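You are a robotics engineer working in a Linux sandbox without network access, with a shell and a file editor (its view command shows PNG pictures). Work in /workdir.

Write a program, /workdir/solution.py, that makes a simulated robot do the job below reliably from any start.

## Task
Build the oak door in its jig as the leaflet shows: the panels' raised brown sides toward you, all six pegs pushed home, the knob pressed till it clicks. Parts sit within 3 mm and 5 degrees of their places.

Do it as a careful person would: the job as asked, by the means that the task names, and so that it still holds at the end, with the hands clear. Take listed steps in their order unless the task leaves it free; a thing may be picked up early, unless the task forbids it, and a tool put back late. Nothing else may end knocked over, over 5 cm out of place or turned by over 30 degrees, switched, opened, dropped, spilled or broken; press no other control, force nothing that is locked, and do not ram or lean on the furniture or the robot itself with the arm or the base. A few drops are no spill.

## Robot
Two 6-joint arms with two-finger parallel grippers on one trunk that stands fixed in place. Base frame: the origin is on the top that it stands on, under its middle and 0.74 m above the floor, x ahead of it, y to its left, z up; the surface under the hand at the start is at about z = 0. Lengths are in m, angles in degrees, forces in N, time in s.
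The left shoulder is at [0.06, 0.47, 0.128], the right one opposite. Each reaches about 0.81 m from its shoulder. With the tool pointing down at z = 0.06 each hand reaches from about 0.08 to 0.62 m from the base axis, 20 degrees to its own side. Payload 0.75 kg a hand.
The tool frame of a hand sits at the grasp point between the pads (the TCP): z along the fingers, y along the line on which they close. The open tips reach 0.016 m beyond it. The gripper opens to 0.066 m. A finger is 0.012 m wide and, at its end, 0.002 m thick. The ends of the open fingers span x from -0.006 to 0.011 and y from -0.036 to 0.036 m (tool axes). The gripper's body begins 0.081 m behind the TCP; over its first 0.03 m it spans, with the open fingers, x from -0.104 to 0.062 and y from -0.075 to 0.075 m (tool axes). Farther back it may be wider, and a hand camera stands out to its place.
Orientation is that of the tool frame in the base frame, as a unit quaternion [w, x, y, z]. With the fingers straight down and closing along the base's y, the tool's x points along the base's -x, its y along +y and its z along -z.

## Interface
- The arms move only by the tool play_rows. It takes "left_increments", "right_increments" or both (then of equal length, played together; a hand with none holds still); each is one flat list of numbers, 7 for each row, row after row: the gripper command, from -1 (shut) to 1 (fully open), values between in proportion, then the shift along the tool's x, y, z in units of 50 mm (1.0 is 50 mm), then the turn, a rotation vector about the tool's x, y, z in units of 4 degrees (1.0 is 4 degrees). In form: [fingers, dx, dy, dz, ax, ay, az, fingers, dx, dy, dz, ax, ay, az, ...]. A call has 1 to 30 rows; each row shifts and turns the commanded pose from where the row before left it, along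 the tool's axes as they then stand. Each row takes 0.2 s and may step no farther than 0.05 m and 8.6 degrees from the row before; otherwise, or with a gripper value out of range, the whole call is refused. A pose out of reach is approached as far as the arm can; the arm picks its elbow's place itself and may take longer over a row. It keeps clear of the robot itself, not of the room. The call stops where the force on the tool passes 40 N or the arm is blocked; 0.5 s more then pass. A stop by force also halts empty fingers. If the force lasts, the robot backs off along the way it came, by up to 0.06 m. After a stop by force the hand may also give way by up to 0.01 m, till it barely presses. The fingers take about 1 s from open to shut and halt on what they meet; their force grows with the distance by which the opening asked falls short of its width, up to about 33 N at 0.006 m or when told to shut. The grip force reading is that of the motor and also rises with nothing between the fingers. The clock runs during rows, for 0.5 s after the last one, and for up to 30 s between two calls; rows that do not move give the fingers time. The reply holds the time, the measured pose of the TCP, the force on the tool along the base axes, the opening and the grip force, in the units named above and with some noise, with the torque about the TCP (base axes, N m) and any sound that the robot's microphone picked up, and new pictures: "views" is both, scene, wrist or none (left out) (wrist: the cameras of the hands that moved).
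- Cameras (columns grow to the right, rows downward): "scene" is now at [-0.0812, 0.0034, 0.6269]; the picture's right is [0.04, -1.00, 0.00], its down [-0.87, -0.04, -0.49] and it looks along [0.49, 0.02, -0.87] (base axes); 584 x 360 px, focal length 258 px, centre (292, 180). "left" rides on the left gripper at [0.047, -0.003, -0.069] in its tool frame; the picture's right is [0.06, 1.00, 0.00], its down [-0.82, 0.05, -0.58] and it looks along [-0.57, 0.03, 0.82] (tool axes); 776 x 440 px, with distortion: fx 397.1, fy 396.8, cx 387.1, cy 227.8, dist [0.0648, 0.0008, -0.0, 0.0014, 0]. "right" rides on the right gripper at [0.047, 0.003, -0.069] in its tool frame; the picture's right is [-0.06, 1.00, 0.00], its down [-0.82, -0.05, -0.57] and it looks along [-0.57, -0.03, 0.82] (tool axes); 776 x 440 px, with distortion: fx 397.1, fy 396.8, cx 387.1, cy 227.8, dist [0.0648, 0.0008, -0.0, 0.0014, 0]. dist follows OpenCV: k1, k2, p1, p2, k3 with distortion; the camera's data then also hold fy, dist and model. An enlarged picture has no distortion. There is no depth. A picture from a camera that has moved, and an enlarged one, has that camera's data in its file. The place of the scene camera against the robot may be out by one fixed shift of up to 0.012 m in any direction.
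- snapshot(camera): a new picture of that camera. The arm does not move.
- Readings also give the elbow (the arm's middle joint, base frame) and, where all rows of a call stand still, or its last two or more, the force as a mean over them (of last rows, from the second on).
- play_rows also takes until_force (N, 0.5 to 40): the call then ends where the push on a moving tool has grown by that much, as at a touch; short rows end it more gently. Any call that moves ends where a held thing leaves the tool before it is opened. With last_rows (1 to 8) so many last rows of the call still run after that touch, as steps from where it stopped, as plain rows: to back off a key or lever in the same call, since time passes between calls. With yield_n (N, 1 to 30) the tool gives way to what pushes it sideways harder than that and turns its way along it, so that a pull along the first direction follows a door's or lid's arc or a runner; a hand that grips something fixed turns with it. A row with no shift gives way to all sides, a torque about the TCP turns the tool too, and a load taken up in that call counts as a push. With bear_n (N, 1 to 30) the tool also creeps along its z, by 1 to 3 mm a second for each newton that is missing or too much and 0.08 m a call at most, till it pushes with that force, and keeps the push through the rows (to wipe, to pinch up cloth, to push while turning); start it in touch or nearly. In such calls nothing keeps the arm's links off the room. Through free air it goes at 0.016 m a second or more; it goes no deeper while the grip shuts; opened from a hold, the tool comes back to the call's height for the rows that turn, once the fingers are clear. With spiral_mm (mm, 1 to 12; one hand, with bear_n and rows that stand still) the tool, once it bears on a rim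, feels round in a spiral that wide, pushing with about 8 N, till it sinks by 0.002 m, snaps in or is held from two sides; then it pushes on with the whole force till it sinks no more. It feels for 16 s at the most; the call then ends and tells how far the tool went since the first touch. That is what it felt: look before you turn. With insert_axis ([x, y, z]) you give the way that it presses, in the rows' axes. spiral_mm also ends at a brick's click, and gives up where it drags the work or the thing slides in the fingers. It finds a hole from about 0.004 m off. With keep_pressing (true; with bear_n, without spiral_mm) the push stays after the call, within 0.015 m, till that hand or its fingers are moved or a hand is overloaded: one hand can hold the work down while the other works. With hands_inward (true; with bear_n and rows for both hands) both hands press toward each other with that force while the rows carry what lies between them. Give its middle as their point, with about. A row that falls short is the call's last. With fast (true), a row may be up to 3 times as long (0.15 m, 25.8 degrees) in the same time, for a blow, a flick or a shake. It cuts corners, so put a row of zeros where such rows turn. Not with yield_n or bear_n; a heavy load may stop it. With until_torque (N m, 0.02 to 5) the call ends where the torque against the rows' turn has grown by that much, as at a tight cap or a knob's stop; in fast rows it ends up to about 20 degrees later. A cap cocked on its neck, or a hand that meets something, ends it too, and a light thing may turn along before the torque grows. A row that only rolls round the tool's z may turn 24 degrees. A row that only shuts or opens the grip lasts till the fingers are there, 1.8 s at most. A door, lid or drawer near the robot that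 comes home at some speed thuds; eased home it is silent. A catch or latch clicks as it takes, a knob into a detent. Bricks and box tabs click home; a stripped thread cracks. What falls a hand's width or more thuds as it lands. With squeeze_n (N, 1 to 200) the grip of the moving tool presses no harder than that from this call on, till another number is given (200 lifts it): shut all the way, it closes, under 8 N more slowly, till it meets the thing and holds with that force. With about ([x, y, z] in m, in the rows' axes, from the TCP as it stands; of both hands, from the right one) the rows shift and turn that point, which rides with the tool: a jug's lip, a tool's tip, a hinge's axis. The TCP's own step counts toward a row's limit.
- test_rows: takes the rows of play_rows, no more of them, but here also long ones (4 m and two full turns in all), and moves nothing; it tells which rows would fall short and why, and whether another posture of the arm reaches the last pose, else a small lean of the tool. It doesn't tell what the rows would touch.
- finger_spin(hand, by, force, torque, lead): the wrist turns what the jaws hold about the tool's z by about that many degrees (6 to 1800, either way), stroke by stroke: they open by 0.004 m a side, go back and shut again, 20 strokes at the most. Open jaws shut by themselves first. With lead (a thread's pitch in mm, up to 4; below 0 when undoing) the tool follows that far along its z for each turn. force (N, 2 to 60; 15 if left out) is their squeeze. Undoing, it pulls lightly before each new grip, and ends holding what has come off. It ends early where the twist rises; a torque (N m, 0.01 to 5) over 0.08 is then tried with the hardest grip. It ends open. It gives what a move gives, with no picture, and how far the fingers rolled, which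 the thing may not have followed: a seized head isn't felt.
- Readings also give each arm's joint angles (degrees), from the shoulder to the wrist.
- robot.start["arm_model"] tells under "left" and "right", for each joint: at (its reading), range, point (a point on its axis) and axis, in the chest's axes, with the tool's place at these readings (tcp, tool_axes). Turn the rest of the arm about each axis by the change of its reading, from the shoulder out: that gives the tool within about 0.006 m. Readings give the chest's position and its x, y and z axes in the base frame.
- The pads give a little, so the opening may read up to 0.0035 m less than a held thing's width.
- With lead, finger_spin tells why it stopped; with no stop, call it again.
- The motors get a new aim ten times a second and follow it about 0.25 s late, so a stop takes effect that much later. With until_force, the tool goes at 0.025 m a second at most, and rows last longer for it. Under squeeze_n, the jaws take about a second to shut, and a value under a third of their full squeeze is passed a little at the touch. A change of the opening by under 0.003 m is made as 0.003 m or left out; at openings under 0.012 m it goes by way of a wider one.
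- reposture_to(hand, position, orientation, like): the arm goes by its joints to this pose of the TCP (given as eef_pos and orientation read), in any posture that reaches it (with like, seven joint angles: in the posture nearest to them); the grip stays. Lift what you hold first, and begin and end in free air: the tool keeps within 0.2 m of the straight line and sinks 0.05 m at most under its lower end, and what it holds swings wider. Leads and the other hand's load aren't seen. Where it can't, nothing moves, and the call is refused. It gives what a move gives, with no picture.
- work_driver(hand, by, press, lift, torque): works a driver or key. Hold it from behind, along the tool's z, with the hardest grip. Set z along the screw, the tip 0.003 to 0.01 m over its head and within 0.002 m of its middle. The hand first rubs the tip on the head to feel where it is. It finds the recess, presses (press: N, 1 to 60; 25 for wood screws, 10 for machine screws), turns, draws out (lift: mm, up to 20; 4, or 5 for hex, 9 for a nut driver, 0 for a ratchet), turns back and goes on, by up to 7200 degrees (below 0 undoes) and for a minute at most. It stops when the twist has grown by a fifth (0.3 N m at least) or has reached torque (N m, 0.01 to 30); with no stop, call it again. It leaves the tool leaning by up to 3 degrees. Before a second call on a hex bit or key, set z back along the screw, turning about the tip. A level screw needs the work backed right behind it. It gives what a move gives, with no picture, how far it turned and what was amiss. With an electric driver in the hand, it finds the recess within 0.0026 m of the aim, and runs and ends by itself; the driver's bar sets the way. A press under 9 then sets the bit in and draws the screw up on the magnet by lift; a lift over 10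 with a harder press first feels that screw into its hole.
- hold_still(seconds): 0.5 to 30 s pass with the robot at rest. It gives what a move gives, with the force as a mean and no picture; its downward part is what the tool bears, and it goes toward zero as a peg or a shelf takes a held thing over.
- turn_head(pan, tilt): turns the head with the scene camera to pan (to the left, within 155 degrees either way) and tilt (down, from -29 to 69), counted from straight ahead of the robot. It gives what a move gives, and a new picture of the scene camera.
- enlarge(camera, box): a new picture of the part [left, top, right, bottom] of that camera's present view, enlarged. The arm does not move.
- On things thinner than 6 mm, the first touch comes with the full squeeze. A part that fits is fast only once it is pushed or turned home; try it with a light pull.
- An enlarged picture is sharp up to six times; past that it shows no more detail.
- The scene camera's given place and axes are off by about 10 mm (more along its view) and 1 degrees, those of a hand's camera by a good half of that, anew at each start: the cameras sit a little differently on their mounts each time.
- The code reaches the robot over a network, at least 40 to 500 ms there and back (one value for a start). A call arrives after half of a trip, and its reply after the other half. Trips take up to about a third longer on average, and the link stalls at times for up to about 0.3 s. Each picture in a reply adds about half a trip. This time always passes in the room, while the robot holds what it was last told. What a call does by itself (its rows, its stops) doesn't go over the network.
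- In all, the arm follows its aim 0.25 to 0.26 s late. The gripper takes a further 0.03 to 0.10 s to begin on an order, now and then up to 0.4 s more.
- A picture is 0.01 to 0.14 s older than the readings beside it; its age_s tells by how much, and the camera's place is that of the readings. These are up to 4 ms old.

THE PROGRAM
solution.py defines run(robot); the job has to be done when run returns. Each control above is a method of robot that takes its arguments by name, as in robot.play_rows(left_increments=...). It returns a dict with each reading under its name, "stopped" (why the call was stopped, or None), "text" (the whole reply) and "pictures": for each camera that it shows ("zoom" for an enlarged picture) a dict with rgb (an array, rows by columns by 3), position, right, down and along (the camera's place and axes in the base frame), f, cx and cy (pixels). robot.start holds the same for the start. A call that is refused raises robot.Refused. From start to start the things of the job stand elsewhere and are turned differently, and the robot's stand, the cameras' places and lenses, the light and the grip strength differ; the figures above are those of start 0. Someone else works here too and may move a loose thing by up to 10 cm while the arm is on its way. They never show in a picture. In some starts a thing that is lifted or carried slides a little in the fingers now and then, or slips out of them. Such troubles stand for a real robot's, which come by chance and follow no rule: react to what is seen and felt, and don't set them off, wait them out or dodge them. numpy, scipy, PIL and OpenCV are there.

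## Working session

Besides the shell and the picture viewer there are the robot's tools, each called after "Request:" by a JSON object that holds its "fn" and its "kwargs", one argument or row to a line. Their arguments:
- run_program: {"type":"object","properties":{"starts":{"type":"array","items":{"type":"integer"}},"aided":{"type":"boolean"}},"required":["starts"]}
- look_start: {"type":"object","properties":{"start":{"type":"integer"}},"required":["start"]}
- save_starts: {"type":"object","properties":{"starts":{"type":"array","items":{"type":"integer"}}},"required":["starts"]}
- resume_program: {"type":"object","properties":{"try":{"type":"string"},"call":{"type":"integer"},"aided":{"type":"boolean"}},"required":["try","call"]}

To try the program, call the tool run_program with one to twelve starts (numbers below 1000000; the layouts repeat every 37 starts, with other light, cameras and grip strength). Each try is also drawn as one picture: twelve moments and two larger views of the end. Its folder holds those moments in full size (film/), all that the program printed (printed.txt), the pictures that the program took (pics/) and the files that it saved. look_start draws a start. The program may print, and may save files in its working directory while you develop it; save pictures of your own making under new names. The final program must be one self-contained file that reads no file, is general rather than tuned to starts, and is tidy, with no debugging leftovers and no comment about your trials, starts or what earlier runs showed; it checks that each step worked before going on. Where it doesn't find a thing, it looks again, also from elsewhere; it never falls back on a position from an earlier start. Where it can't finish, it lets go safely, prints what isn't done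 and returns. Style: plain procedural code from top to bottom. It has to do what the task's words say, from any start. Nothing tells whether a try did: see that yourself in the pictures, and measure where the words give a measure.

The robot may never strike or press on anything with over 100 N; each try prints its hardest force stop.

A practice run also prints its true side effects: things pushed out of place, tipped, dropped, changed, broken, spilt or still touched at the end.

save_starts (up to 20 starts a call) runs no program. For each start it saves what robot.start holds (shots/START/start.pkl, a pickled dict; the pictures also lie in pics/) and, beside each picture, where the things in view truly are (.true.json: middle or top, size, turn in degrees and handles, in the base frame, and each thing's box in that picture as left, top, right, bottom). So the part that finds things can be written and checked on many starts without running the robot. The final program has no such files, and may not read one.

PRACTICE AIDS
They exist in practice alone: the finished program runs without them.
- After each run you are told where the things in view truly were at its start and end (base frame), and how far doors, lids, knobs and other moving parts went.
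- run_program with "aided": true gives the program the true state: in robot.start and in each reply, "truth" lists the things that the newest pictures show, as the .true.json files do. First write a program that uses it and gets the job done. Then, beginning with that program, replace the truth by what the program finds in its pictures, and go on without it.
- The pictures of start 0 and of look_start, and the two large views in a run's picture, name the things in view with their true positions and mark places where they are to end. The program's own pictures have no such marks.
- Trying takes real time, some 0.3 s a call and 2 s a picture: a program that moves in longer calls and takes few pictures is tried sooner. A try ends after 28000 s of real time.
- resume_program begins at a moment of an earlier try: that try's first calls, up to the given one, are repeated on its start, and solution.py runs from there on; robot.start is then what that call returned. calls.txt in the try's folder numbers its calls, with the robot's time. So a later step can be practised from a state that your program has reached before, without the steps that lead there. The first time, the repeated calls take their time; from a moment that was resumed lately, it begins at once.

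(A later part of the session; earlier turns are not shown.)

View /workdir/v/a.png

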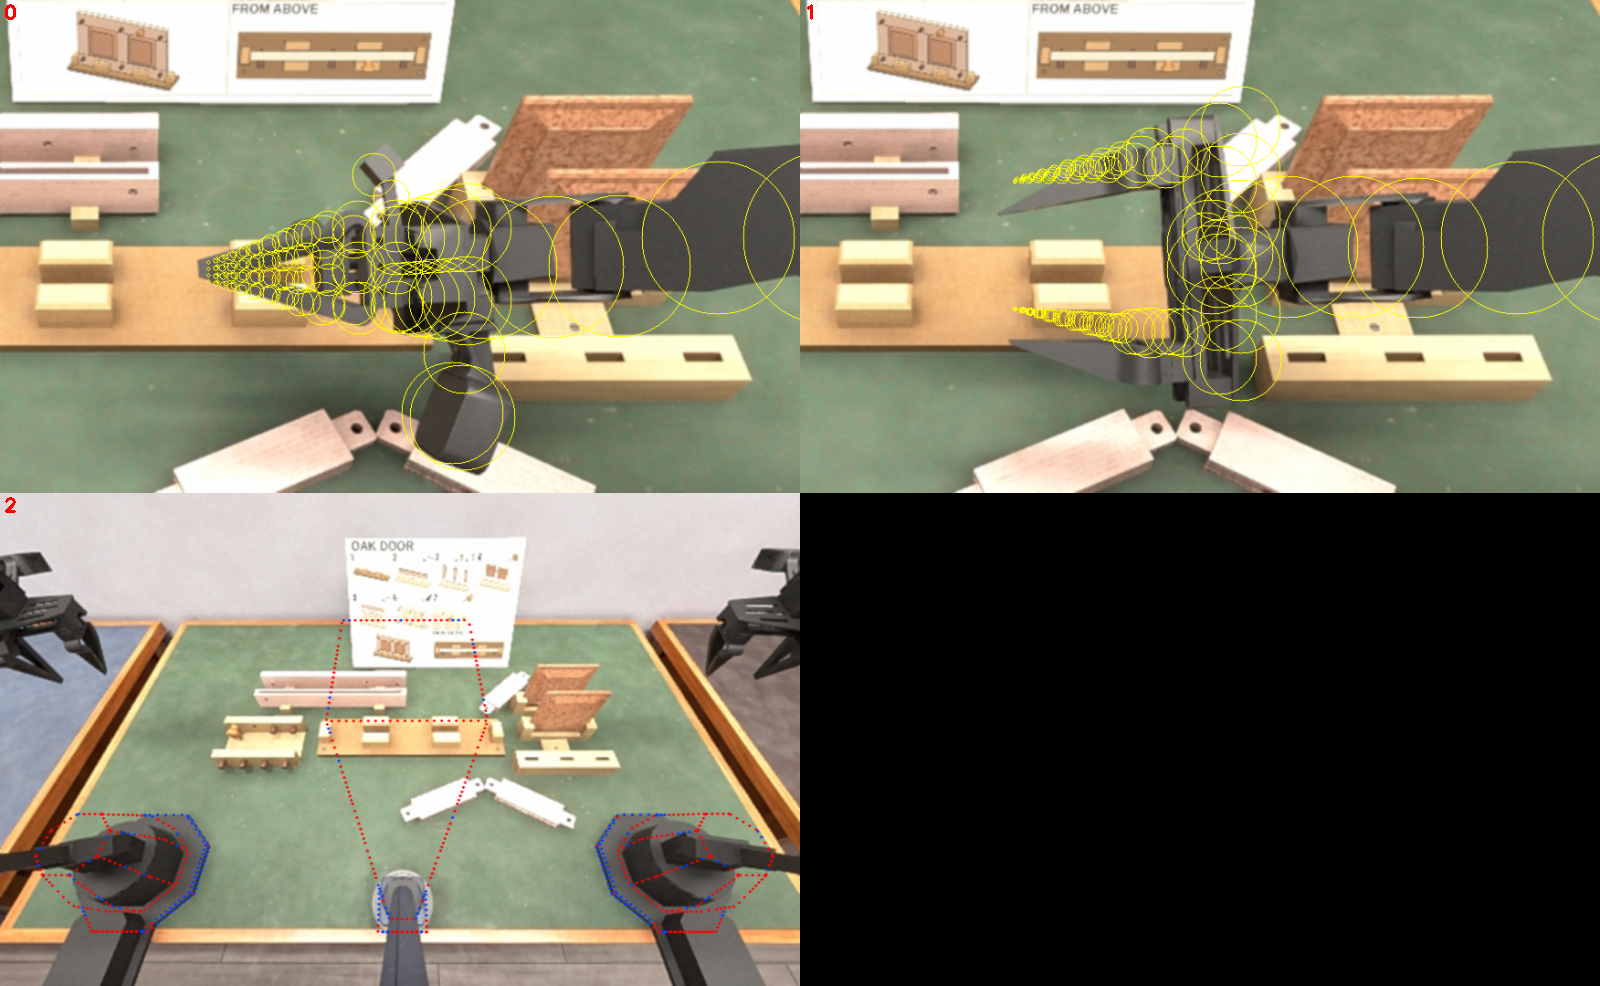

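```bash
cd /workdir && ls -la . src dev && wc -l src/*.py dev/*.py
```

```text
.:
total 64
drwxr-xr-x  9 agent agent  4096 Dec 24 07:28 .
drwxr-xr-x 22 root  root   4096 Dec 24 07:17 ..
-rw-r--r--  1 agent agent   264 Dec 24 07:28 build.py
drwxr-xr-x  2 agent agent  4096 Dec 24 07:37 dev
-rw-r--r--  1 agent agent   168 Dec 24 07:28 lib.py
drwxr-xr-x  2 agent agent  4096 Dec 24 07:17 pics
drwxr-xr-x  8 agent agent  4096 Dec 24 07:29 runs
drwxr-xr-x 42 agent agent  4096 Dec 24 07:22 shots
-rw-r--r--  1 agent agent 10174 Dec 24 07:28 solution.py
drwxr-xr-x  2 agent agent  4096 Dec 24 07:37 src
drwxr-xr-x  3 agent agent  4096 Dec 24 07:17 start0
-rw-r--r--  1 agent agent  1024 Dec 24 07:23 tab.py
drwxr-xr-x  2 agent agent  4096 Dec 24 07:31 v

dev:
total 40
drwxr-xr-x 2 agent agent 4096 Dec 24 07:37 .
drwxr-xr-x 9 agent agent 4096 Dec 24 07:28 ..
-rw-r--r-- 1 agent agent 2600 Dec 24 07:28 collect1.py
-rw-r--r-- 1 agent agent  519 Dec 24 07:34 draw.py
-rw-r--r-- 1 agent agent 1930 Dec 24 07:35 geo1.py
-rw-r--r-- 1 agent agent 2961 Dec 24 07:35 geo2.py
-rw-r--r-- 1 agent agent  564 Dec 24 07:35 geo3.py
-rw-r--r-- 1 agent agent 1052 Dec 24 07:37 geo4.py
-rw-r--r-- 1 agent agent  797 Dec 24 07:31 sheet.py
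-rw-r--r-- 1 agent agent 2202 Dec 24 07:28 simple.py

src:
total 52
drwxr-xr-x 2 agent agent  4096 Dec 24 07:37 .
drwxr-xr-x 9 agent agent  4096 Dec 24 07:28 ..
-rw-r--r-- 1 agent agent  1694 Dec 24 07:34 a_geom.py
-rw-r--r-- 1 agent agent  3757 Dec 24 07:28 b_kin.py
-rw-r--r-- 1 agent agent  3279 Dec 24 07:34 c_shapes.py
-rw-r--r-- 1 agent agent  4543 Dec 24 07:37 d_kit.py
-rw-r--r-- 1 agent agent 13059 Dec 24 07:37 e_fit.py
-rw-r--r-- 1 agent agent  4397 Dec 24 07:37 f_body.py
   74 src/a_geom.py
   87 src/b_kin.py
   74 src/c_shapes.py
   94 src/d_kit.py
  244 src/e_fit.py
   85 src/f_body.py
   35 dev/collect1.py
    9 dev/draw.py
   31 dev/geo1.py
   49 dev/geo2.py
    6 dev/geo3.py
   16 dev/geo4.py
   16 dev/sheet.py
   47 dev/simple.py
  867 total
```

```bash
cd /workdir && cat src/a_geom.py src/b_kin.py src/c_shapes.py src/d_kit.py
```

```text
import itertools
import math
from types import SimpleNamespace as Record

import cv2
import numpy as np
from scipy.spatial import ConvexHull
from scipy.spatial.transform import Rotation

MM = 0.001
DEG = math.pi / 180
EX, EY, EZ = np.eye(3)


# ---------------------------------------------------------------- poses (4 x 4 matrices)

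def pose(position=(0, 0, 0), rotation=None):
    T = np.eye(4)
    T[:3, 3] = position
    if rotation is not None:
        T[:3, :3] = rotation
    return T


def rot(vector):
    return cv2.Rodrigues(np.asarray(vector, float).reshape(3, 1))[0]


def rotvec(R):
    return Rotation.from_matrix(R[:3, :3]).as_rotvec()


def inv(T):
    return pose(-T[:3, :3].T @ T[:3, 3], T[:3, :3].T)


def apply(T, points):
    return np.asarray(points, float) @ T[:3, :3].T + T[:3, 3]


def unit(v):
    v = np.asarray(v, float)
    return v / (np.linalg.norm(v, axis=-1, keepdims=True) + 1e-12)


def norm(v):
    return float(np.linalg.norm(v))


def frame(position, y, z):
    """The pose with this z axis and its y axis as near to y as can be."""
    z = unit(z)
    x = unit(np.cross(y, z))
    return pose(position, np.column_stack([x, np.cross(z, x), z]))


def shifted(T, shift):
    return pose(T[:3, 3] + shift, T[:3, :3])


def nudged(T, step):
    """T shifted by step[:3] and turned about its own origin by step[3:], in outer axes."""
    return pose(T[:3, 3] + step[:3], rot(step[3:]) @ T[:3, :3])


def gap(A, B):
    """The step for which nudged(A, step) is B."""
    return np.r_[B[:3, 3] - A[:3, 3], rotvec(B[:3, :3] @ A[:3, :3].T)]


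def turned_about(T, point, vector):
    R = rot(vector)
    return pose(point + R @ (T[:3, 3] - point), R @ T[:3, :3])


# ---------------------------------------------------------------- arm kinematics
# Joints: waist, shoulder, elbow, forearm roll, wrist pitch, wrist roll (radians, signs as on the right arm).

HANDS = ("left", "right")
OTHER = {"left": "right", "right": "left"}
SHOULDER = {"left": np.array([0.06, 0.47, 0.128]), "right": np.array([0.06, -0.47, 0.128])}
MIRROR = {"left": np.array([-1, 1, 1, -1, 1, -1]), "right": np.ones(6)}
UPPER_ARM, UPPER_BEND = math.hypot(0.3, 0.05955), math.atan2(0.05955, 0.3)
FOREARM, HAND_LENGTH = 0.3, 0.1998
JOINT_LOW = np.array([-175, -104, 2, -175, -105, -175]) * DEG
JOINT_HIGH = np.array([175, 70, 178, 175, 126, 175]) * DEG


def rot_y(a):
    c, s = math.cos(a), math.sin(a)
    return np.array([[c, 0, s], [0, 1, 0], [-s, 0, c]])


def rot_z(a):
    c, s = math.cos(a), math.sin(a)
    return np.array([[c, -s, 0], [s, c, 0], [0, 0, 1]])


def chain(hand, q):
    """The tool pose, and a point on and the direction of each joint's axis."""
    waist = rot_z(q[0])
    elbow = SHOULDER[hand] + waist @ rot_y(q[1] + UPPER_BEND)[:, 2] * UPPER_ARM
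    fore = waist @ rot_y(q[1] + q[2]) @ rot_z(q[3])
    wrist = elbow + fore[:, 2] * FOREARM
    tool = fore @ rot_y(q[4]) @ rot_z(q[5])
    points = np.array([SHOULDER[hand], SHOULDER[hand], elbow, wrist, wrist, wrist])
    axes = np.array([EZ, waist[:, 1], waist[:, 1], fore[:, 2], fore[:, 1], tool[:, 2]])
    return pose(wrist + tool[:, 2] * HAND_LENGTH, tool), points, axes


def forward(hand, q):
    return chain(hand, q)[0]


def jacobian(hand, q):
    T, points, axes = chain(hand, q)
    return np.vstack([np.cross(axes, T[:3, 3] - points).T, axes.T])


def wrap(a):
    return (a + math.pi) % (2 * math.pi) - math.pi


def postures(hand, T, margin=0.0):
    """All elbow-up joint sets that put the tool at T and keep the margin from the joints' ends."""
    w = T[:3, 3] - T[:3, 2] * HAND_LENGTH - SHOULDER[hand]
    span = norm(w)
    if not 0.05 < span < UPPER_ARM + FOREARM - 0.001:
        return []
    lean = math.atan2(math.hypot(w[0], w[1]), w[2])
    upper = lean - math.acos((UPPER_ARM ** 2 + span ** 2 - FOREARM ** 2) / (2 * UPPER_ARM * span))
    fore = lean + math.acos((FOREARM ** 2 + span ** 2 - UPPER_ARM ** 2) / (2 * FOREARM * span))
    waist, shoulder = math.atan2(w[1], w[0]), upper - UPPER_BEND
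    M = (rot_z(waist) @ rot_y(fore)).T @ T[:3, :3]
    pitch = math.acos(min(1.0, max(-1.0, M[2, 2])))
    roll, spin = math.atan2(M[1, 2], M[0, 2]), math.atan2(M[2, 1], -M[2, 0])
    both = [np.array([waist, shoulder, fore - shoulder, roll, pitch, spin]),
            np.array([waist, shoulder, fore - shoulder, wrap(roll + math.pi), -pitch, wrap(spin + math.pi)])]
    return [q for q in both if np.all(q > JOINT_LOW + margin) and np.all(q < JOINT_HIGH - margin)]


def nearest_posture(hand, T, like, margin=0.0):
    return min(postures(hand, T, margin), key=lambda q: norm(q - like), default=None)


def read_pose(reply, hand):
    w, x, y, z = reply[hand + "_orientation"]
    return pose(reply[hand + "_eef_pos"], Rotation.from_quat([x, y, z, w]).as_matrix())


def read_joints(reply, hand):
    """The joint readings, sharpened with the more finely read places of the tool and the elbow."""
    q = np.delete(np.array(reply[hand + "_joint angles"], float), 2) * DEG * MIRROR[hand]
    T, points, axes = chain(hand, q)
    elbow = np.zeros((3, 6))
    elbow[:, :2] = np.cross(axes[:2], points[2] - points[:2]).T
    weight = np.r_[[1 / 0.0001] * 3, [1 / 0.001] * 3, [1 / 0.0003] * 3, [1 / 0.0006] * 6]
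    A = np.vstack([jacobian(hand, q), elbow, np.eye(6)])
    b = np.r_[gap(T, read_pose(reply, hand)), np.array(reply[hand + "_elbow"]) - points[2], np.zeros(6)]
    return q + np.linalg.lstsq(A * weight[:, None], b * weight, rcond=None)[0]


# ---------------------------------------------------------------- shapes (given in mm, kept in m)
# A shape is a union of convex solids, with points sampled along their edges and round their holes.

TABLE, PINE, BOARD, OAK, BURL, WALNUT, BRASS, BLACK, HOLE = range(9)
COLOUR = np.log([[104, 130, 104], [240, 208, 146], [205, 156, 96], [244, 216, 208], [206, 138, 100],
                 [104, 66, 48], [214, 146, 70], [42, 42, 42], [84, 62, 52]])


def solid(corners, material):
    corners = np.array(corners, float) * MM
    planes = []
    for plane in ConvexHull(corners).equations:
        if all(np.abs(plane - p).max() > 1e-6 for p in planes):
            planes.append(plane)
    planes = np.array(planes)
    middle = (corners.min(0) + corners.max(0)) / 2
    return Record(corners=corners, normals=planes[:, :3], offsets=-planes[:, 3], material=material,
                  middle=middle, radius=np.linalg.norm(corners - middle, axis=1).max())


def corners_of(xs, ys, zs):
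    return list(itertools.product(xs, ys, zs))


def box(xs, ys, zs, material):
    return solid(corners_of(xs, ys, zs), material)


def about(middle, half):
    return middle - half, middle + half


def turned_solid(profile, material, sides=16):
    """A convex solid round the x axis, from pairs of x and radius."""
    angles = (np.arange(sides) + 0.5) * 2 * math.pi / sides
    grow = 1 + 0.5 * (1 - math.cos(math.pi / sides))
    return solid([(x, r * grow * math.cos(a), r * grow * math.sin(a)) for x, r in profile for a in angles], material)


def solid_edges(s):
    on = np.abs(s.corners @ s.normals.T - s.offsets) < 1e-6
    for i, j in itertools.combinations(range(len(s.normals)), 2):
        shared = s.corners[on[:, i] & on[:, j]]
        if len(shared) >= 2:
            along = shared @ np.cross(s.normals[i], s.normals[j])
            if np.ptp(along) > 1e-7:
                yield shared[along.argmin()], shared[along.argmax()], s.normals[i], s.normals[j]


def spread(count):
    """For evenly spaced samples, how many spacings each stands for when the finer ones are left out."""
    index = np.arange(count) - count // 2
    return np.where(index == 0, 4 * count, index & -index)


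def shape(solids, holes=()):
    """holes: (y, z, radius, x of the face), bored along x."""
    rows = []
    for s in solids:
        for a, b, first, second in solid_edges(s):
            count = max(1, int(norm(b - a) / MM))
            for t, worth in zip((np.arange(count) + 0.5) / count, spread(count)):
                rows.append(np.r_[a + t * (b - a), unit(b - a), first, second, worth * norm(b - a) / count, 0])
    for y, z, radius, x in holes:
        for angle, worth in zip(np.arange(32) * math.pi / 16, spread(32)):
            out = np.array([0, math.cos(angle), math.sin(angle)])
            rows.append(np.r_[(np.array([x, y, z]) + radius * out) * MM, np.cross(EX, out), np.sign(x) * EX, -out,
                              max(worth, 2) * radius * MM * math.pi / 8, 1])
    rows = np.array(rows)
    corners = np.vstack([s.corners for s in solids])
    return Record(solids=solids, points=rows[:, :3], tangents=rows[:, 3:6], first=rows[:, 6:9], second=rows[:, 9:12],
                  spacing=rows[:, 12], is_hole=rows[:, 13] > 0, low=corners.min(0), high=corners.max(0))


# ---------------------------------------------------------------- the kit
# Fixtures are given in the jig's axes: origin on the table under its middle, x away from the robot, y along it.
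# A part's axes are those that it has in the finished door, with the origin at its middle.

RAIL_PITCH = 157.5 * MM
BAYS = (-RAIL_PITCH / 2, RAIL_PITCH / 2)


def jig_block(xs, ys):
    top = corners_of((xs[0] + 3, xs[1] - 3), (ys[0] + 3, ys[1] - 3), [44])
    return solid(corners_of(xs, ys, (12, 39.5)) + top, PINE)


def jig_shape():
    solids = [box((-50, 50), (-210, 210), (0, 12), BOARD)]
    for side in (-1, 1):
        solids += [jig_block(about(22 * s, 12), about(79 * side, 30)) for s in (-1, 1)]
        solids.append(jig_block((-20, 20), about(192.5 * side, 12)))
    return shape(solids)


def peg_rack_shape():
    solids = [box((0, 109), (-87.5, 87.5), (0, 6), PINE)]
    solids += [box((x, x + 19), (-87.5, 87.5), (6, 44), PINE) for x in (0, 90)]
    return shape(solids)


def stile_rack_shape():
    solids = [box((-12, 12), (-103, 103), (0, 6), PINE)]
    for y in (-115, 115):
        solids.append(box((-55, 55), about(y, 12), (0, 8), PINE))
        solids += [box(xs, about(y, 12), (8, 18), PINE) for xs in ((-55, -40), (-20, 20), (40, 55))]
    return shape(solids)


def stand_shape():
    solids = [box(xs, (-105, 105), (0, 34), PINE) for xs in ((-105, -89.2), (-80.8, -65))]
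    solids += [box((-89.2, -80.8), ys, (0, 34), PINE) for ys in ((-105, -89.5), (-60.5, -14.5), (14.5, 60.5), (89.5, 105))]
    solids += [box(xs, (-30, 30), (0, 6), PINE) for xs in ((-65, -16), (16, 59))]
    for x in (0, 75):
        solids.append(box(about(x, 16), (-80, 80), (0, 9), PINE))
        for side in (-1, 1):
            solids.append(box(about(x, 16), (65.3 * side, 80 * side), (9, 50), PINE))
            solids.append(box(about(x + 10 * side, 6), (-57.5, 57.5), (9, 18), PINE))
            solids += [box(about(x + 10 * s, 6), (57.5 * side, 65.3 * side), (9, 50), PINE) for s in (-1, 1)]
    return shape(solids)


def stile_shape(up, knob_at=None):
    """up is 1 where the groove opens upward and -1 where it opens downward."""
    solids = [box(xs, (-180, 180), (-22.5, 22.5), OAK) for xs in ((-9.5, -3.8), (3.8, 9.5))]
    solids.append(box((-3.8, 3.8), (-180, 180), (-22.5 * up, -7.5 * up), OAK))
    for side in (-1, 1):
        solids.append(box((-3.8, 3.8), (171.4 * side, 180 * side), (-7.5 * up, 22.5 * up), OAK))
        solids.append(box((-3.8, 3.8), (13.9 * side, 143.6 * side), (-7.5 * up, 13.5 * up), OAK))
    holes = [(y, 5.5 * up, 4.2) for y in (-157.5, 0, 157.5)] + ([] if knob_at is None else [(knob_at, 2.5, 4.2)])
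    return shape(solids, [hole + (x,) for hole in holes for x in (-9.5, 9.5)])


def rail_shape(grooves):
    """grooves: the sides (-1, 1) along y that have one."""
    solids = [box(xs, (-22.5, 22.5), (-62.5, 62.5), OAK) for xs in ((-9.5, -3.8), (3.8, 9.5))]
    solids.append(box((-3.8, 3.8), [side * (13.5 if side in grooves else 22.5) for side in (-1, 1)], (-62.5, 62.5), OAK))
    for end in (-1, 1):
        solids.append(solid(corners_of((-3.5, 3.5), (-13.5, 13.5), (62.5 * end, 87.5 * end))
                            + corners_of((-3.5, 3.5), (-10.5, 10.5), [90.5 * end]), OAK))
    return shape(solids, [(0, z, 4.4, x) for z in (-79.5, 79.5) for x in (-3.5, 3.5)])


def panel_shape():
    return shape([box((-3, 3), (-64, 64), (-70.5, 70.5), BURL),
                  solid(corners_of([-3], (-54, 54), (-60.5, 60.5)) + corners_of([-8.5], (-38, 38), (-44.5, 44.5)), BURL),
                  box((3, 5.5), (-54, 54), (-60.5, 60.5), OAK)])


def peg_shape():
    """The origin is where the head meets the shank."""
    return shape([turned_solid([(-18, 6.5), (-17, 7.5), (0, 7.5)], WALNUT),
                  turned_solid([(0, 3.9), (20, 3.9), (24, 2)], WALNUT, 12)])


def knob_shape():
    return shape([turned_solid([(-27, 5), (-25.5, 10), (-22.5, 12.7), (-16, 12.7), (-12, 9), (-10, 7)], BRASS),
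                  turned_solid([(-10, 7), (-5, 7)], BRASS), turned_solid([(-5, 7), (-2, 9), (0, 9)], BRASS),
                  turned_solid([(0, 3.9), (10, 3.9)], BRASS, 12)])


FIXTURES = {"jig": (jig_shape(), (0, 0, 0)), "peg rack": (peg_rack_shape(), (-0.075, 0.335, 0)),
            "stile rack": (stile_rack_shape(), (0.13, 0.19, 0)), "stand": (stand_shape(), (0.01, -0.33, 0))}
PLAIN_STILE, KNOB_STILE = stile_shape(1), stile_shape(-1, -80)
RAILS = {grooves: rail_shape(grooves) for grooves in ((), (-1,), (1,), (-1, 1))}
PANEL, PEG, KNOB = panel_shape(), peg_shape(), knob_shape()
```

```bash
cd /workdir && cat src/e_fit.py src/f_body.py dev/simple.py
```

```text
# ---------------------------------------------------------------- fitting shapes to pictures
# A node is a pose that may ride on another node. A thing is a node with a shape; a view is a picture on a node.

def node(local, parent=None, **more):
    return Record(local=np.array(local), parent=parent, **more)


def thing(name, its_shape, local, parent=None):
    return node(local, parent, name=name, shape=its_shape)


def place(n):
    return n.local if n.parent is None else place(n.parent) @ n.local


def put(n, T):
    n.local = np.array(T) if n.parent is None else inv(place(n.parent)) @ T


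def attach(n, parent):
    T = place(n)
    n.parent = parent
    put(n, T)


def rides_on(n, other):
    return n is not None and (n is other or rides_on(n.parent, other))


def camera_pose(picture):
    return frame(picture["position"], picture["down"], picture["along"])


def view_of(picture, camera):
    image = cv2.GaussianBlur(np.asarray(picture["rgb"], np.float32), (0, 0), 0.6)
    return Record(image=image, camera=camera, f=picture["f"], centre=np.array([picture["cx"], picture["cy"]]) - 0.5,
                  size=np.array(image.shape[1::-1]))


def project(view, points):
    """Pixels and depths."""
    p = apply(inv(place(view.camera)), points)
    return view.centre + view.f * p[..., :2] / np.maximum(p[..., 2:], 1e-4), p[..., 2]


def in_picture(view, pixels, depth, margin=2):
    return (depth > 0.015) & np.all((pixels >= margin) & (pixels <= view.size - 1 - margin), axis=-1)


def rays_through(view, pixels):
    return unit(np.column_stack([(pixels - view.centre) / view.f, np.ones(len(pixels))])) @ place(view.camera)[:3, :3].T


def cast(origin, rays, things):
    """What each ray meets first: its range, material, surface normal and the index of the thing (-1: the table)."""
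    reach = np.where(rays[:, 2] < -1e-3, -origin[2] / np.minimum(rays[:, 2], -1e-3), 9.0)
    material, normal, owner = np.full(len(rays), TABLE), np.tile(EZ, (len(rays), 1)), np.full(len(rays), -1)
    for index, t in enumerate(things):
        T = place(t)
        o, d = (origin - T[:3, 3]) @ T[:3, :3], rays @ T[:3, :3]
        with np.errstate(divide="ignore", invalid="ignore"):
            a, b = (t.shape.low - o) / d, (t.shape.high - o) / d
            near = np.flatnonzero(np.maximum(np.minimum(a, b).max(1), 0) <= np.minimum(np.maximum(a, b).min(1), reach))
        if not len(near):
            continue
        d = d[near]
        for s in t.shape.solids:
            facing, room = d @ s.normals.T, s.offsets - s.normals @ o
            ranges = room / np.where(np.abs(facing) < 1e-12, 1e-12, facing)
            entering = np.where(facing <= -1e-12, ranges, -np.inf)
            enter, leave = entering.max(1), np.where(facing > -1e-12, ranges, np.inf).min(1)
            hit = (enter < leave) & (enter > 0.012) & (enter < reach[near])
            if hit.any():
                k = near[hit]
                reach[k], material[k], owner[k] = enter[hit], s.material, index
                normal[k] = s.normals[entering[hit].argmax(1)] @ T[:3, :3].T
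    return reach, material, normal, owner


def opponent(log_rgb):
    """Brightness and two colour differences, the latter weighed up since shadows leave them alone."""
    r, g, b = np.moveaxis(log_rgb, -1, 0)
    return np.stack([(r + g + b) / 3, 2.0 * (r - g), 1.5 * (g - b)], axis=-1)


def expected_colour(material, normal):
    return opponent(COLOUR[material] + np.log(0.68 + 0.32 * normal[:, 2:] * np.where(normal[:, 2:] > 0, 1, 0.5)))


def edge_samples(view, targets, things, step):
    """Points on the targets' edges that should show in the view, with the change of colour expected across each."""
    eye = place(view.camera)[:3, 3]
    found = []
    for t in targets:
        T, s = place(t), t.shape
        own_eye = (eye - T[:3, 3]) @ T[:3, :3]
        sight = own_eye - s.points
        first, second = (sight * s.first).sum(1) > 0, (sight * s.second).sum(1) > 0
        smooth = (s.first * s.second).sum(1) > 0.87
        keep = np.where(s.is_hole, (unit(sight) * s.first).sum(1) > 0.3, np.where(smooth, first != second, first | second))
        k = np.flatnonzero(keep)
        points = apply(T, s.points[k])
        pixels, depth = project(view, points)
        along = (project(view, points + s.tangents[k] @ T[:3, :3].T * 1e-4)[0] - pixels) / 1e-4
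        keep = in_picture(view, pixels, depth, 4) & (np.linalg.norm(along, axis=1) * s.spacing[k] >= step)
        k, points, pixels, along = k[keep], points[keep], pixels[keep], unit(along[keep])
        across = np.column_stack([-along[:, 1], along[:, 0]])
        inward = ((project(view, points + s.second[k] @ T[:3, :3].T * 1e-4)[0] - pixels) * across).sum(1) > 0
        found.append((np.full(len(k), next(i for i, u in enumerate(things) if u is t)), k, points, pixels, across,
                      np.where(s.is_hole[k], np.where(inward, 1, -1), 0),
                      s.is_hole[k] & ((unit(sight[k]) * s.second[k]).sum(1) > 0.25)))
    owner, index, points, pixels, across, hole, lip = (np.concatenate(column) for column in zip(*found))
    rays = rays_through(view, np.vstack([pixels, pixels - 1.3 * across, pixels + 1.3 * across]))
    reach, material, normal, met = (a.reshape((3, len(points)) + a.shape[1:]) for a in cast(eye, rays, things))
    material[1][hole < 0] = material[2][hole > 0] = HOLE
    change = expected_colour(material[2], normal[2]) - expected_colour(material[1], normal[1])
    differs = (material[1] != material[2]) | ((normal[1] * normal[2]).sum(1) < 0.87)
    stepped = np.abs(((rays.reshape(3, -1, 3)[2] * reach[2][:, None] - rays.reshape(3, -1, 3)[1] * reach[1][:, None])
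                      * normal[1]).sum(1)) > 3 * MM
    own = (met[1] == owner) | (met[2] == owner)
    behind_robot = ((material[1] == BLACK) & (met[1] != owner) & (reach[1] < reach[0] - 3 * MM)) | \
                   ((material[2] == BLACK) & (met[2] != owner) & (reach[2] < reach[0] - 3 * MM))
    keep = (reach[0] > np.linalg.norm(points - eye, axis=1) - 0.4 * MM) & (differs | stepped) & own & ~behind_robot
    return Record(view=view, owner=owner[keep], index=index[keep], points=points[keep], pixels=pixels[keep],
                  across=across[keep], change=change[keep], faint=(~differs | lip | (norm_rows(change) < 0.1))[keep])


def norm_rows(a):
    return np.linalg.norm(a, axis=-1)


def edge_profiles(samples, reach):
    """How well the picture shows the expected edge at each whole pixel across it, and that edge's finer offset."""
    steps = np.arange(-reach - 3, reach + 4)
    along = samples.across[:, ::-1] * (1, -1)
    line = samples.pixels[:, None] + steps[None, :, None] * samples.across[:, None]
    colours = sum(cv2.remap(samples.view.image, (line + k * along[:, None]).astype(np.float32), None, cv2.INTER_LINEAR,
                            borderMode=cv2.BORDER_REPLICATE) for k in (-1.5, 0, 1.5)) / 3
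    features = opponent(np.log(colours + 14))
    change = (features[:, 4:] + features[:, 3:-1] - features[:, 1:-3] - features[:, :-4]) / 2
    size = norm_rows(change)
    likeness = (change * unit(samples.change)[:, None]).sum(2) / (size + 1e-6)
    likeness = np.where(samples.faint[:, None], 0.6 * np.abs(change[..., 0]) / (size + 1e-6), np.clip(1.5 * likeness, 0, 1))
    slope = norm_rows(colours[:, 3:-1] - colours[:, 1:-3])
    before, here, after = slope[:, :-2], slope[:, 1:-1], slope[:, 2:]
    peak = (here >= before) & (here > after)
    score = peak * (likeness * np.clip((size - 0.035) / (size + 0.07) * 1.3, 0, 1))[:, 1:-1]
    return score, steps[3:-3] + np.where(peak, 0.5 * (after - before) / np.maximum(2 * here - before - after, 1e-6), 0)


def edge_rates(samples, things, free):
    """Pixels that each sample moves across its edge for each unit of each free node's six own-axis motions."""
    C = place(samples.view.camera)
    p = apply(inv(C), samples.points)
    pull = np.column_stack([samples.across, -(samples.across * p[:, :2]).sum(1) / p[:, 2]]) * (samples.view.f / p[:, 2:])
    pull = pull @ C[:3, :3].T
    rates = np.zeros((len(p), 6 * len(free)))
    for i, (n, _) in enumerate(free):
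        sign = np.array([rides_on(t, n) for t in things], float)[samples.owner] - rides_on(samples.view.camera, n)
        T = place(n)
        own = pull @ T[:3, :3] * sign[:, None]
        rates[:, 6 * i:6 * i + 6] = np.hstack([own, np.cross(apply(inv(T), samples.points), own)])
    return rates


def best_guess(score, rates, prior, reach):
    """The motion (in spreads of the prior) that lays most samples on edges, by an annealed random search."""
    random = np.random.default_rng(0)
    leverage = ((rates @ np.linalg.inv(np.eye(len(prior)) + rates.T @ rates / 4)) * rates).sum(1)
    chance = np.minimum(leverage, 12 * leverage.mean()) + 0.25 * leverage.mean()
    pick = random.choice(len(score), 450, p=chance / chance.sum())
    gain = min(1.0, len(score) / 60)
    score, rates = score[pick], rates[pick].astype(np.float32)
    base = (np.arange(len(score)) * score.shape[1])[None]
    guesses = np.vstack([np.zeros(len(prior)), random.normal(size=(1400, len(prior))) * 1.2 - prior])
    for blur, kept in ((reach / 5, 150), (reach / 8, 80), (reach / 13, 40), (1.6, 15), (1.2, 1)):
        blur = max(blur, 1.2)
        offsets = np.arange(score.shape[1])
        kernel = np.exp(-0.5 * ((offsets[:, None] - offsets) / blur) ** 2).astype(np.float32)
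        soft = (score.astype(np.float32) ** 3 @ kernel ** 3) ** (1 / 3)
        soft = soft - soft.mean(1, keepdims=True)
        soft[:, [0, -1]] = 0
        at = np.clip(np.rint(guesses.astype(np.float32) @ rates.T).astype(np.int32) + reach, 0, 2 * reach)
        merit = gain * soft.ravel()[base + at].mean(1) - 0.004 * ((guesses + prior) ** 2).sum(1)
        guesses = guesses[np.argsort(-merit)[:kept]]
        if kept > 1:
            shake = np.linalg.cholesky(np.linalg.inv(4 * np.eye(len(prior)) + rates.T @ rates / len(rates) / (0.5 * blur) ** 2))
            children = np.repeat(guesses, 900 // kept, 0)
            guesses = np.vstack([guesses, children + random.normal(size=children.shape) @ shake.T])
    return guesses[0]


def settle_on_edges(score, offset, rates, prior, guess):
    """Robust least squares from the guess on. Gives the motion, its covariance and each sample's support."""
    for width in (2.0, 1.5, 1.1, 0.9, 0.8, 0.8):
        miss = offset - (rates @ guess)[:, None]
        pull = score * np.exp(-0.5 * (miss / width) ** 2)
        best = pull.argmax(1)
        rows = np.arange(len(best))
        weight = pull[rows, best]
        information = np.eye(len(prior)) + rates.T @ (rates * weight[:, None]) / 4
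        guess = np.linalg.solve(information, rates.T @ (weight * offset[rows, best]) / 4 - prior)
    support = (score * (np.abs(offset - (rates @ guess)[:, None]) < 1.5)).max(1) > 0.25
    return guess, np.linalg.inv(information), support


def fit(views, targets, things, free, reaches=(24, 6), step=7, search=True):
    """Move the free nodes until the targets' edges lie on the pictures' edges.

    free: pairs of a node and how far it may be off (three shifts and three turns in its own axes).
    Gives the share of each target's samples that found an edge, their number, and each free node's uncertainty."""
    spreads = np.concatenate([np.maximum(s, 1e-7) for _, s in free]) if free else np.zeros(0)
    moved = np.zeros(len(spreads))
    result = Record(share={t.name: 0.0 for t in targets}, count={t.name: 0 for t in targets}, overall=0.0, total=0,
                    doubt=spreads.reshape(-1, 6), moved=moved.reshape(-1, 6))
    for reach in reaches:
        batches = [b for b in (edge_samples(v, targets, things, step) for v in views) if len(b.owner)]
        if not batches:
            return result
        score, offset = (np.vstack(a) for a in zip(*[edge_profiles(b, reach) for b in batches]))
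        rates = np.vstack([edge_rates(b, things, free) for b in batches]) * spreads
        owner = np.concatenate([b.owner for b in batches])
        moving = np.abs(rates).sum(1) > 1e-3
        guess = np.zeros(len(spreads))
        if search and reach > 6 and moving.any():
            guess = best_guess(score[moving], rates[moving], moved, reach)
        guess, covariance, support = settle_on_edges(score, offset, rates, moved, guess)
        moved = moved + guess
        for (n, _), motion in zip(free, (guess * spreads).reshape(-1, 6)):
            n.local = n.local @ pose(motion[:3], rot(motion[3:]))
    for i, t in enumerate(things):
        if t.name in result.count and (owner == i).any():
            result.share[t.name], result.count[t.name] = float(support[owner == i].mean()), int((owner == i).sum())
    result.overall, result.total = float(support.mean()), len(support)
    result.doubt = (np.sqrt(np.diag(covariance)) * spreads).reshape(-1, 6)
    result.moved = moved.reshape(-1, 6)
    return result


def slack(shift_mm, turn_deg):
    """How far a node may be off, from one or three values each."""
    return np.r_[np.broadcast_to(shift_mm, 3) * MM, np.broadcast_to(turn_deg, 3) * DEG]


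# ---------------------------------------------------------------- the robot's own shape, and clearance

OPEN = 0.066
FINGER_TIP, FINGER_ROOT = ((-6, 6), (0, 2), 16), ((-25, 27), (3, 20), -42)


def finger_shape(side):
    """The finger on that side (-1, 1) of the tool's y; its origin moves with the opening."""
    (tip_x, tip_y, tip_z), (root_x, root_y, root_z) = FINGER_TIP, FINGER_ROOT
    root = corners_of(root_x, np.multiply(root_y, side), [root_z])
    return shape([solid(corners_of(tip_x, np.multiply(tip_y, side), [tip_z]) + root, BLACK),
                  solid(root + corners_of((-29, 29), (3 * side, 24 * side), [-81]), BLACK)])


FINGERS = {side: finger_shape(side) for side in (-1, 1)}
PALM = shape([box((-31, 33), (-74, 74), (-116, -81), BLACK), box((-31, 33), (-24, 24), (-205, -116), BLACK),
              box((-104, -31), (-24, 24), (-140, -90), BLACK), box((33, 60), (-9, 9), (-88, -72), BLACK)])
LIMB = shape([box((-32, 32), (-32, 32), (-20, 320), BLACK)])
PEDESTAL = shape([turned_solid([(0, 104), (14, 104)], BLACK, 8), turned_solid([(14, 74), (85, 74), (165, 45)], BLACK, 8)])
POST = shape([box((-40, 40), (-40, 40), (0, 14), BLACK), box((-22, 22), (-22, 22), (14, 560), BLACK)])


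def finger_balls():
    """Balls (x, y, z, radius in mm) that cover the finger on the side of +y."""
    (tip_x, tip_y, tip_z), (root_x, root_y, root_z) = FINGER_TIP, FINGER_ROOT
    balls = []
    for z in (15, 11, 7, 2, -4, -11, -19, -28, -38):
        t = (tip_z - z) / (tip_z - root_z)
        xs, ys = (np.array(a) + t * (np.array(b) - a) for a, b in ((tip_x, root_x), (tip_y, root_y)))
        r = (ys[1] - ys[0]) / 2
        balls += [(x, ys.mean(), z, r) for x in np.linspace(xs[0] + 0.7 * r, xs[1] - 0.7 * r, 4)]
    return np.array(balls + [(x, 13, z, 13) for x in (-19, 0, 20) for z in (-52, -70)]) * MM


FINGER_BALLS = finger_balls()
PALM_BALLS = np.array([(x, y, -99, 21) for x in (-16, 18) for y in np.linspace(-60, 60, 6)]
                      + [(0, 0, z, 38) for z in (-130, -165, -200)]
                      + [(-45, 0, -118, 22), (-78, -8, -114, 28), (-78, 8, -114, 28), (50, 0, -71, 12), (38, 0, -80, 10)]) * MM


def boxes_of(things):
    """Every solid of the things as a box: turns, middles and half sizes."""
    turns, middles, halves = [np.eye(3)], [np.array([0, 0, -1.0])], [np.array([9, 9, 1.0])]
    for t in things:
        T = place(t)
        for s in t.shape.solids:
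            turns.append(T[:3, :3])
            middles.append(apply(T, s.middle))
            halves.append(np.ptp(s.corners, axis=0) / 2)
    return Record(turns=np.array(turns), middles=np.array(middles), halves=np.array(halves))


def box_gaps(boxes, points, within=0.15):
    """Each point's distance from the nearest box (the table is one); distances above within are not exact."""
    low, high = points.min(0) - within, points.max(0) + within
    extent = np.einsum("bij,bj->bi", np.abs(boxes.turns), boxes.halves)
    near = np.all((boxes.middles + extent > low) & (boxes.middles - extent < high), axis=1)
    if not near.any():
        return np.full(len(points), within)
    outside = np.abs((points[None] - boxes.middles[near, None]) @ boxes.turns[near]) - boxes.halves[near, None]
    deepest = np.maximum(np.maximum(outside[..., 0], outside[..., 1]), outside[..., 2])
    outside = np.maximum(outside, 0)
    return (np.sqrt(np.einsum("bpi,bpi->bp", outside, outside)) + np.minimum(deepest, 0)).min(0)


def hand_balls(opening):
    finger = FINGER_BALLS + (0, opening / 2, 0, 0)
    return np.vstack([finger, finger * (1, -1, 1, 1), PALM_BALLS])


def limb_balls(points):
    """Balls along the forearm and the outer part of the upper arm, from the points of chain()."""
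    shoulder, elbow, wrist = points[1], points[2], points[3]
    along = np.array([0.0, 0.14, 0.28, 0.42, 0.56, 0.7, 0.85])[:, None]
    return np.vstack([np.column_stack([elbow + along * (wrist - elbow), [0.055, 0.05, 0.048, 0.046, 0.044, 0.04, 0.038]]),
                      np.column_stack([shoulder + along[3:] * (elbow - shoulder), [0.06] * 4])])


def surface_points(its_shape, spacing=0.008):
    """Points along a shape's edges."""
    points = its_shape.points[(its_shape.spacing >= spacing * 0.7) & ~its_shape.is_hole]
    points = np.vstack([points] + [s.corners for s in its_shape.solids])
    return points[np.unique(np.round(points / (0.7 * spacing)), axis=0, return_index=True)[1]]

import pickle
CAM={'left':pose([0.0471,-0.003,-0.0679],np.array([[0.0603,0.9982,0],[-0.8164,0.0493,-0.5754],[-0.5744,0.0348,0.8178]]).T),
     'right':pose([0.0471,0.003,-0.0679],np.array([[-0.0603,0.9982,0],[-0.8164,-0.0493,-0.5754],[-0.5744,-0.0348,0.8178]]).T)}
AIM={};Q={};LOG=[];GRIP={'left':1,'right':1}
def init(robot):
    for h in HANDS:
        AIM[h]=read_pose(robot.start,h);Q[h]=read_joints(robot.start,h)
def rows_to(h,Ts):
    out=[];A=AIM[h]
    for T in Ts:
        D=inv(A)@T; out+=[float(GRIP[h]),*map(float,D[:3,3]/0.05),*map(float,rotvec(D)/(4*DEG))];A=T
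    return out
def joint_move(robot,h,q,**k):
    n=int(max(np.abs(q-Q[h]).max()/(4*DEG),1))+1
    while True:
        Ts=[forward(h,Q[h]+(q-Q[h])*i/n) for i in range(n+1)]
        g=np.array([gap(a,b) for a,b in zip(Ts,Ts[1:])])
        if np.linalg.norm(g[:,:3],axis=1).max()<0.04 and np.linalg.norm(g[:,3:],axis=1).max()<8*DEG: break
        n+=1
    Ts=Ts[1:]+[Ts[-1]]*2
    for i in range(0,len(Ts),30):
        r=robot.play_rows(**{h+'_increments':rows_to(h,Ts[i:i+30])},views='none',**k);AIM[h]=Ts[i:i+30][-1]
        if r['stopped']: print('STOP',r['stopped'])
    Q[h]=q
    LOG.append(('move',h,q,{a:b for a,b in r.items() if a not in('pictures','text')}))
    return r
def look_q(h,eye,target):
    eye=np.array(eye,float);z=unit(np.array(target)-eye);best=None
    for a in np.arange(0,360,10):
        C=frame(eye,np.cross(z,[0.3,0.2,0.1]),z)@pose(rotation=rot_z(a*DEG))
        T=C@inv(CAM[h])
        for q in postures(h,T,8*DEG):
            if q[4]<15*DEG or q[2]<25*DEG: continue
            c=abs(q[3])*1.5+0.3*abs(q[5])+3*(1+T[2,2])
            if best is None or c<best[0]: best=(c,q,T)
    return best
def shot(robot,cam,box=None,tag=''):
    r=robot.snapshot(camera=cam) if box is None else robot.enlarge(camera=cam,box=[int(v) for v in box])
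    p=list(r['pictures'].values())[0]
    LOG.append(('pic',cam,tag,{a:(cv2.imencode('.png',b)[1] if a=='rgb' else b) for a,b in p.items()}))
    return p
def up(robot,h,z=0.25):
    T=AIM[h].copy()
    if T[2,3]<z:
        T[2,3]=z; q=nearest_posture(h,T,Q[h])
        if q is not None: joint_move(robot,h,q)
def save(): pickle.dump(LOG,open('log.pkl','wb'))
```

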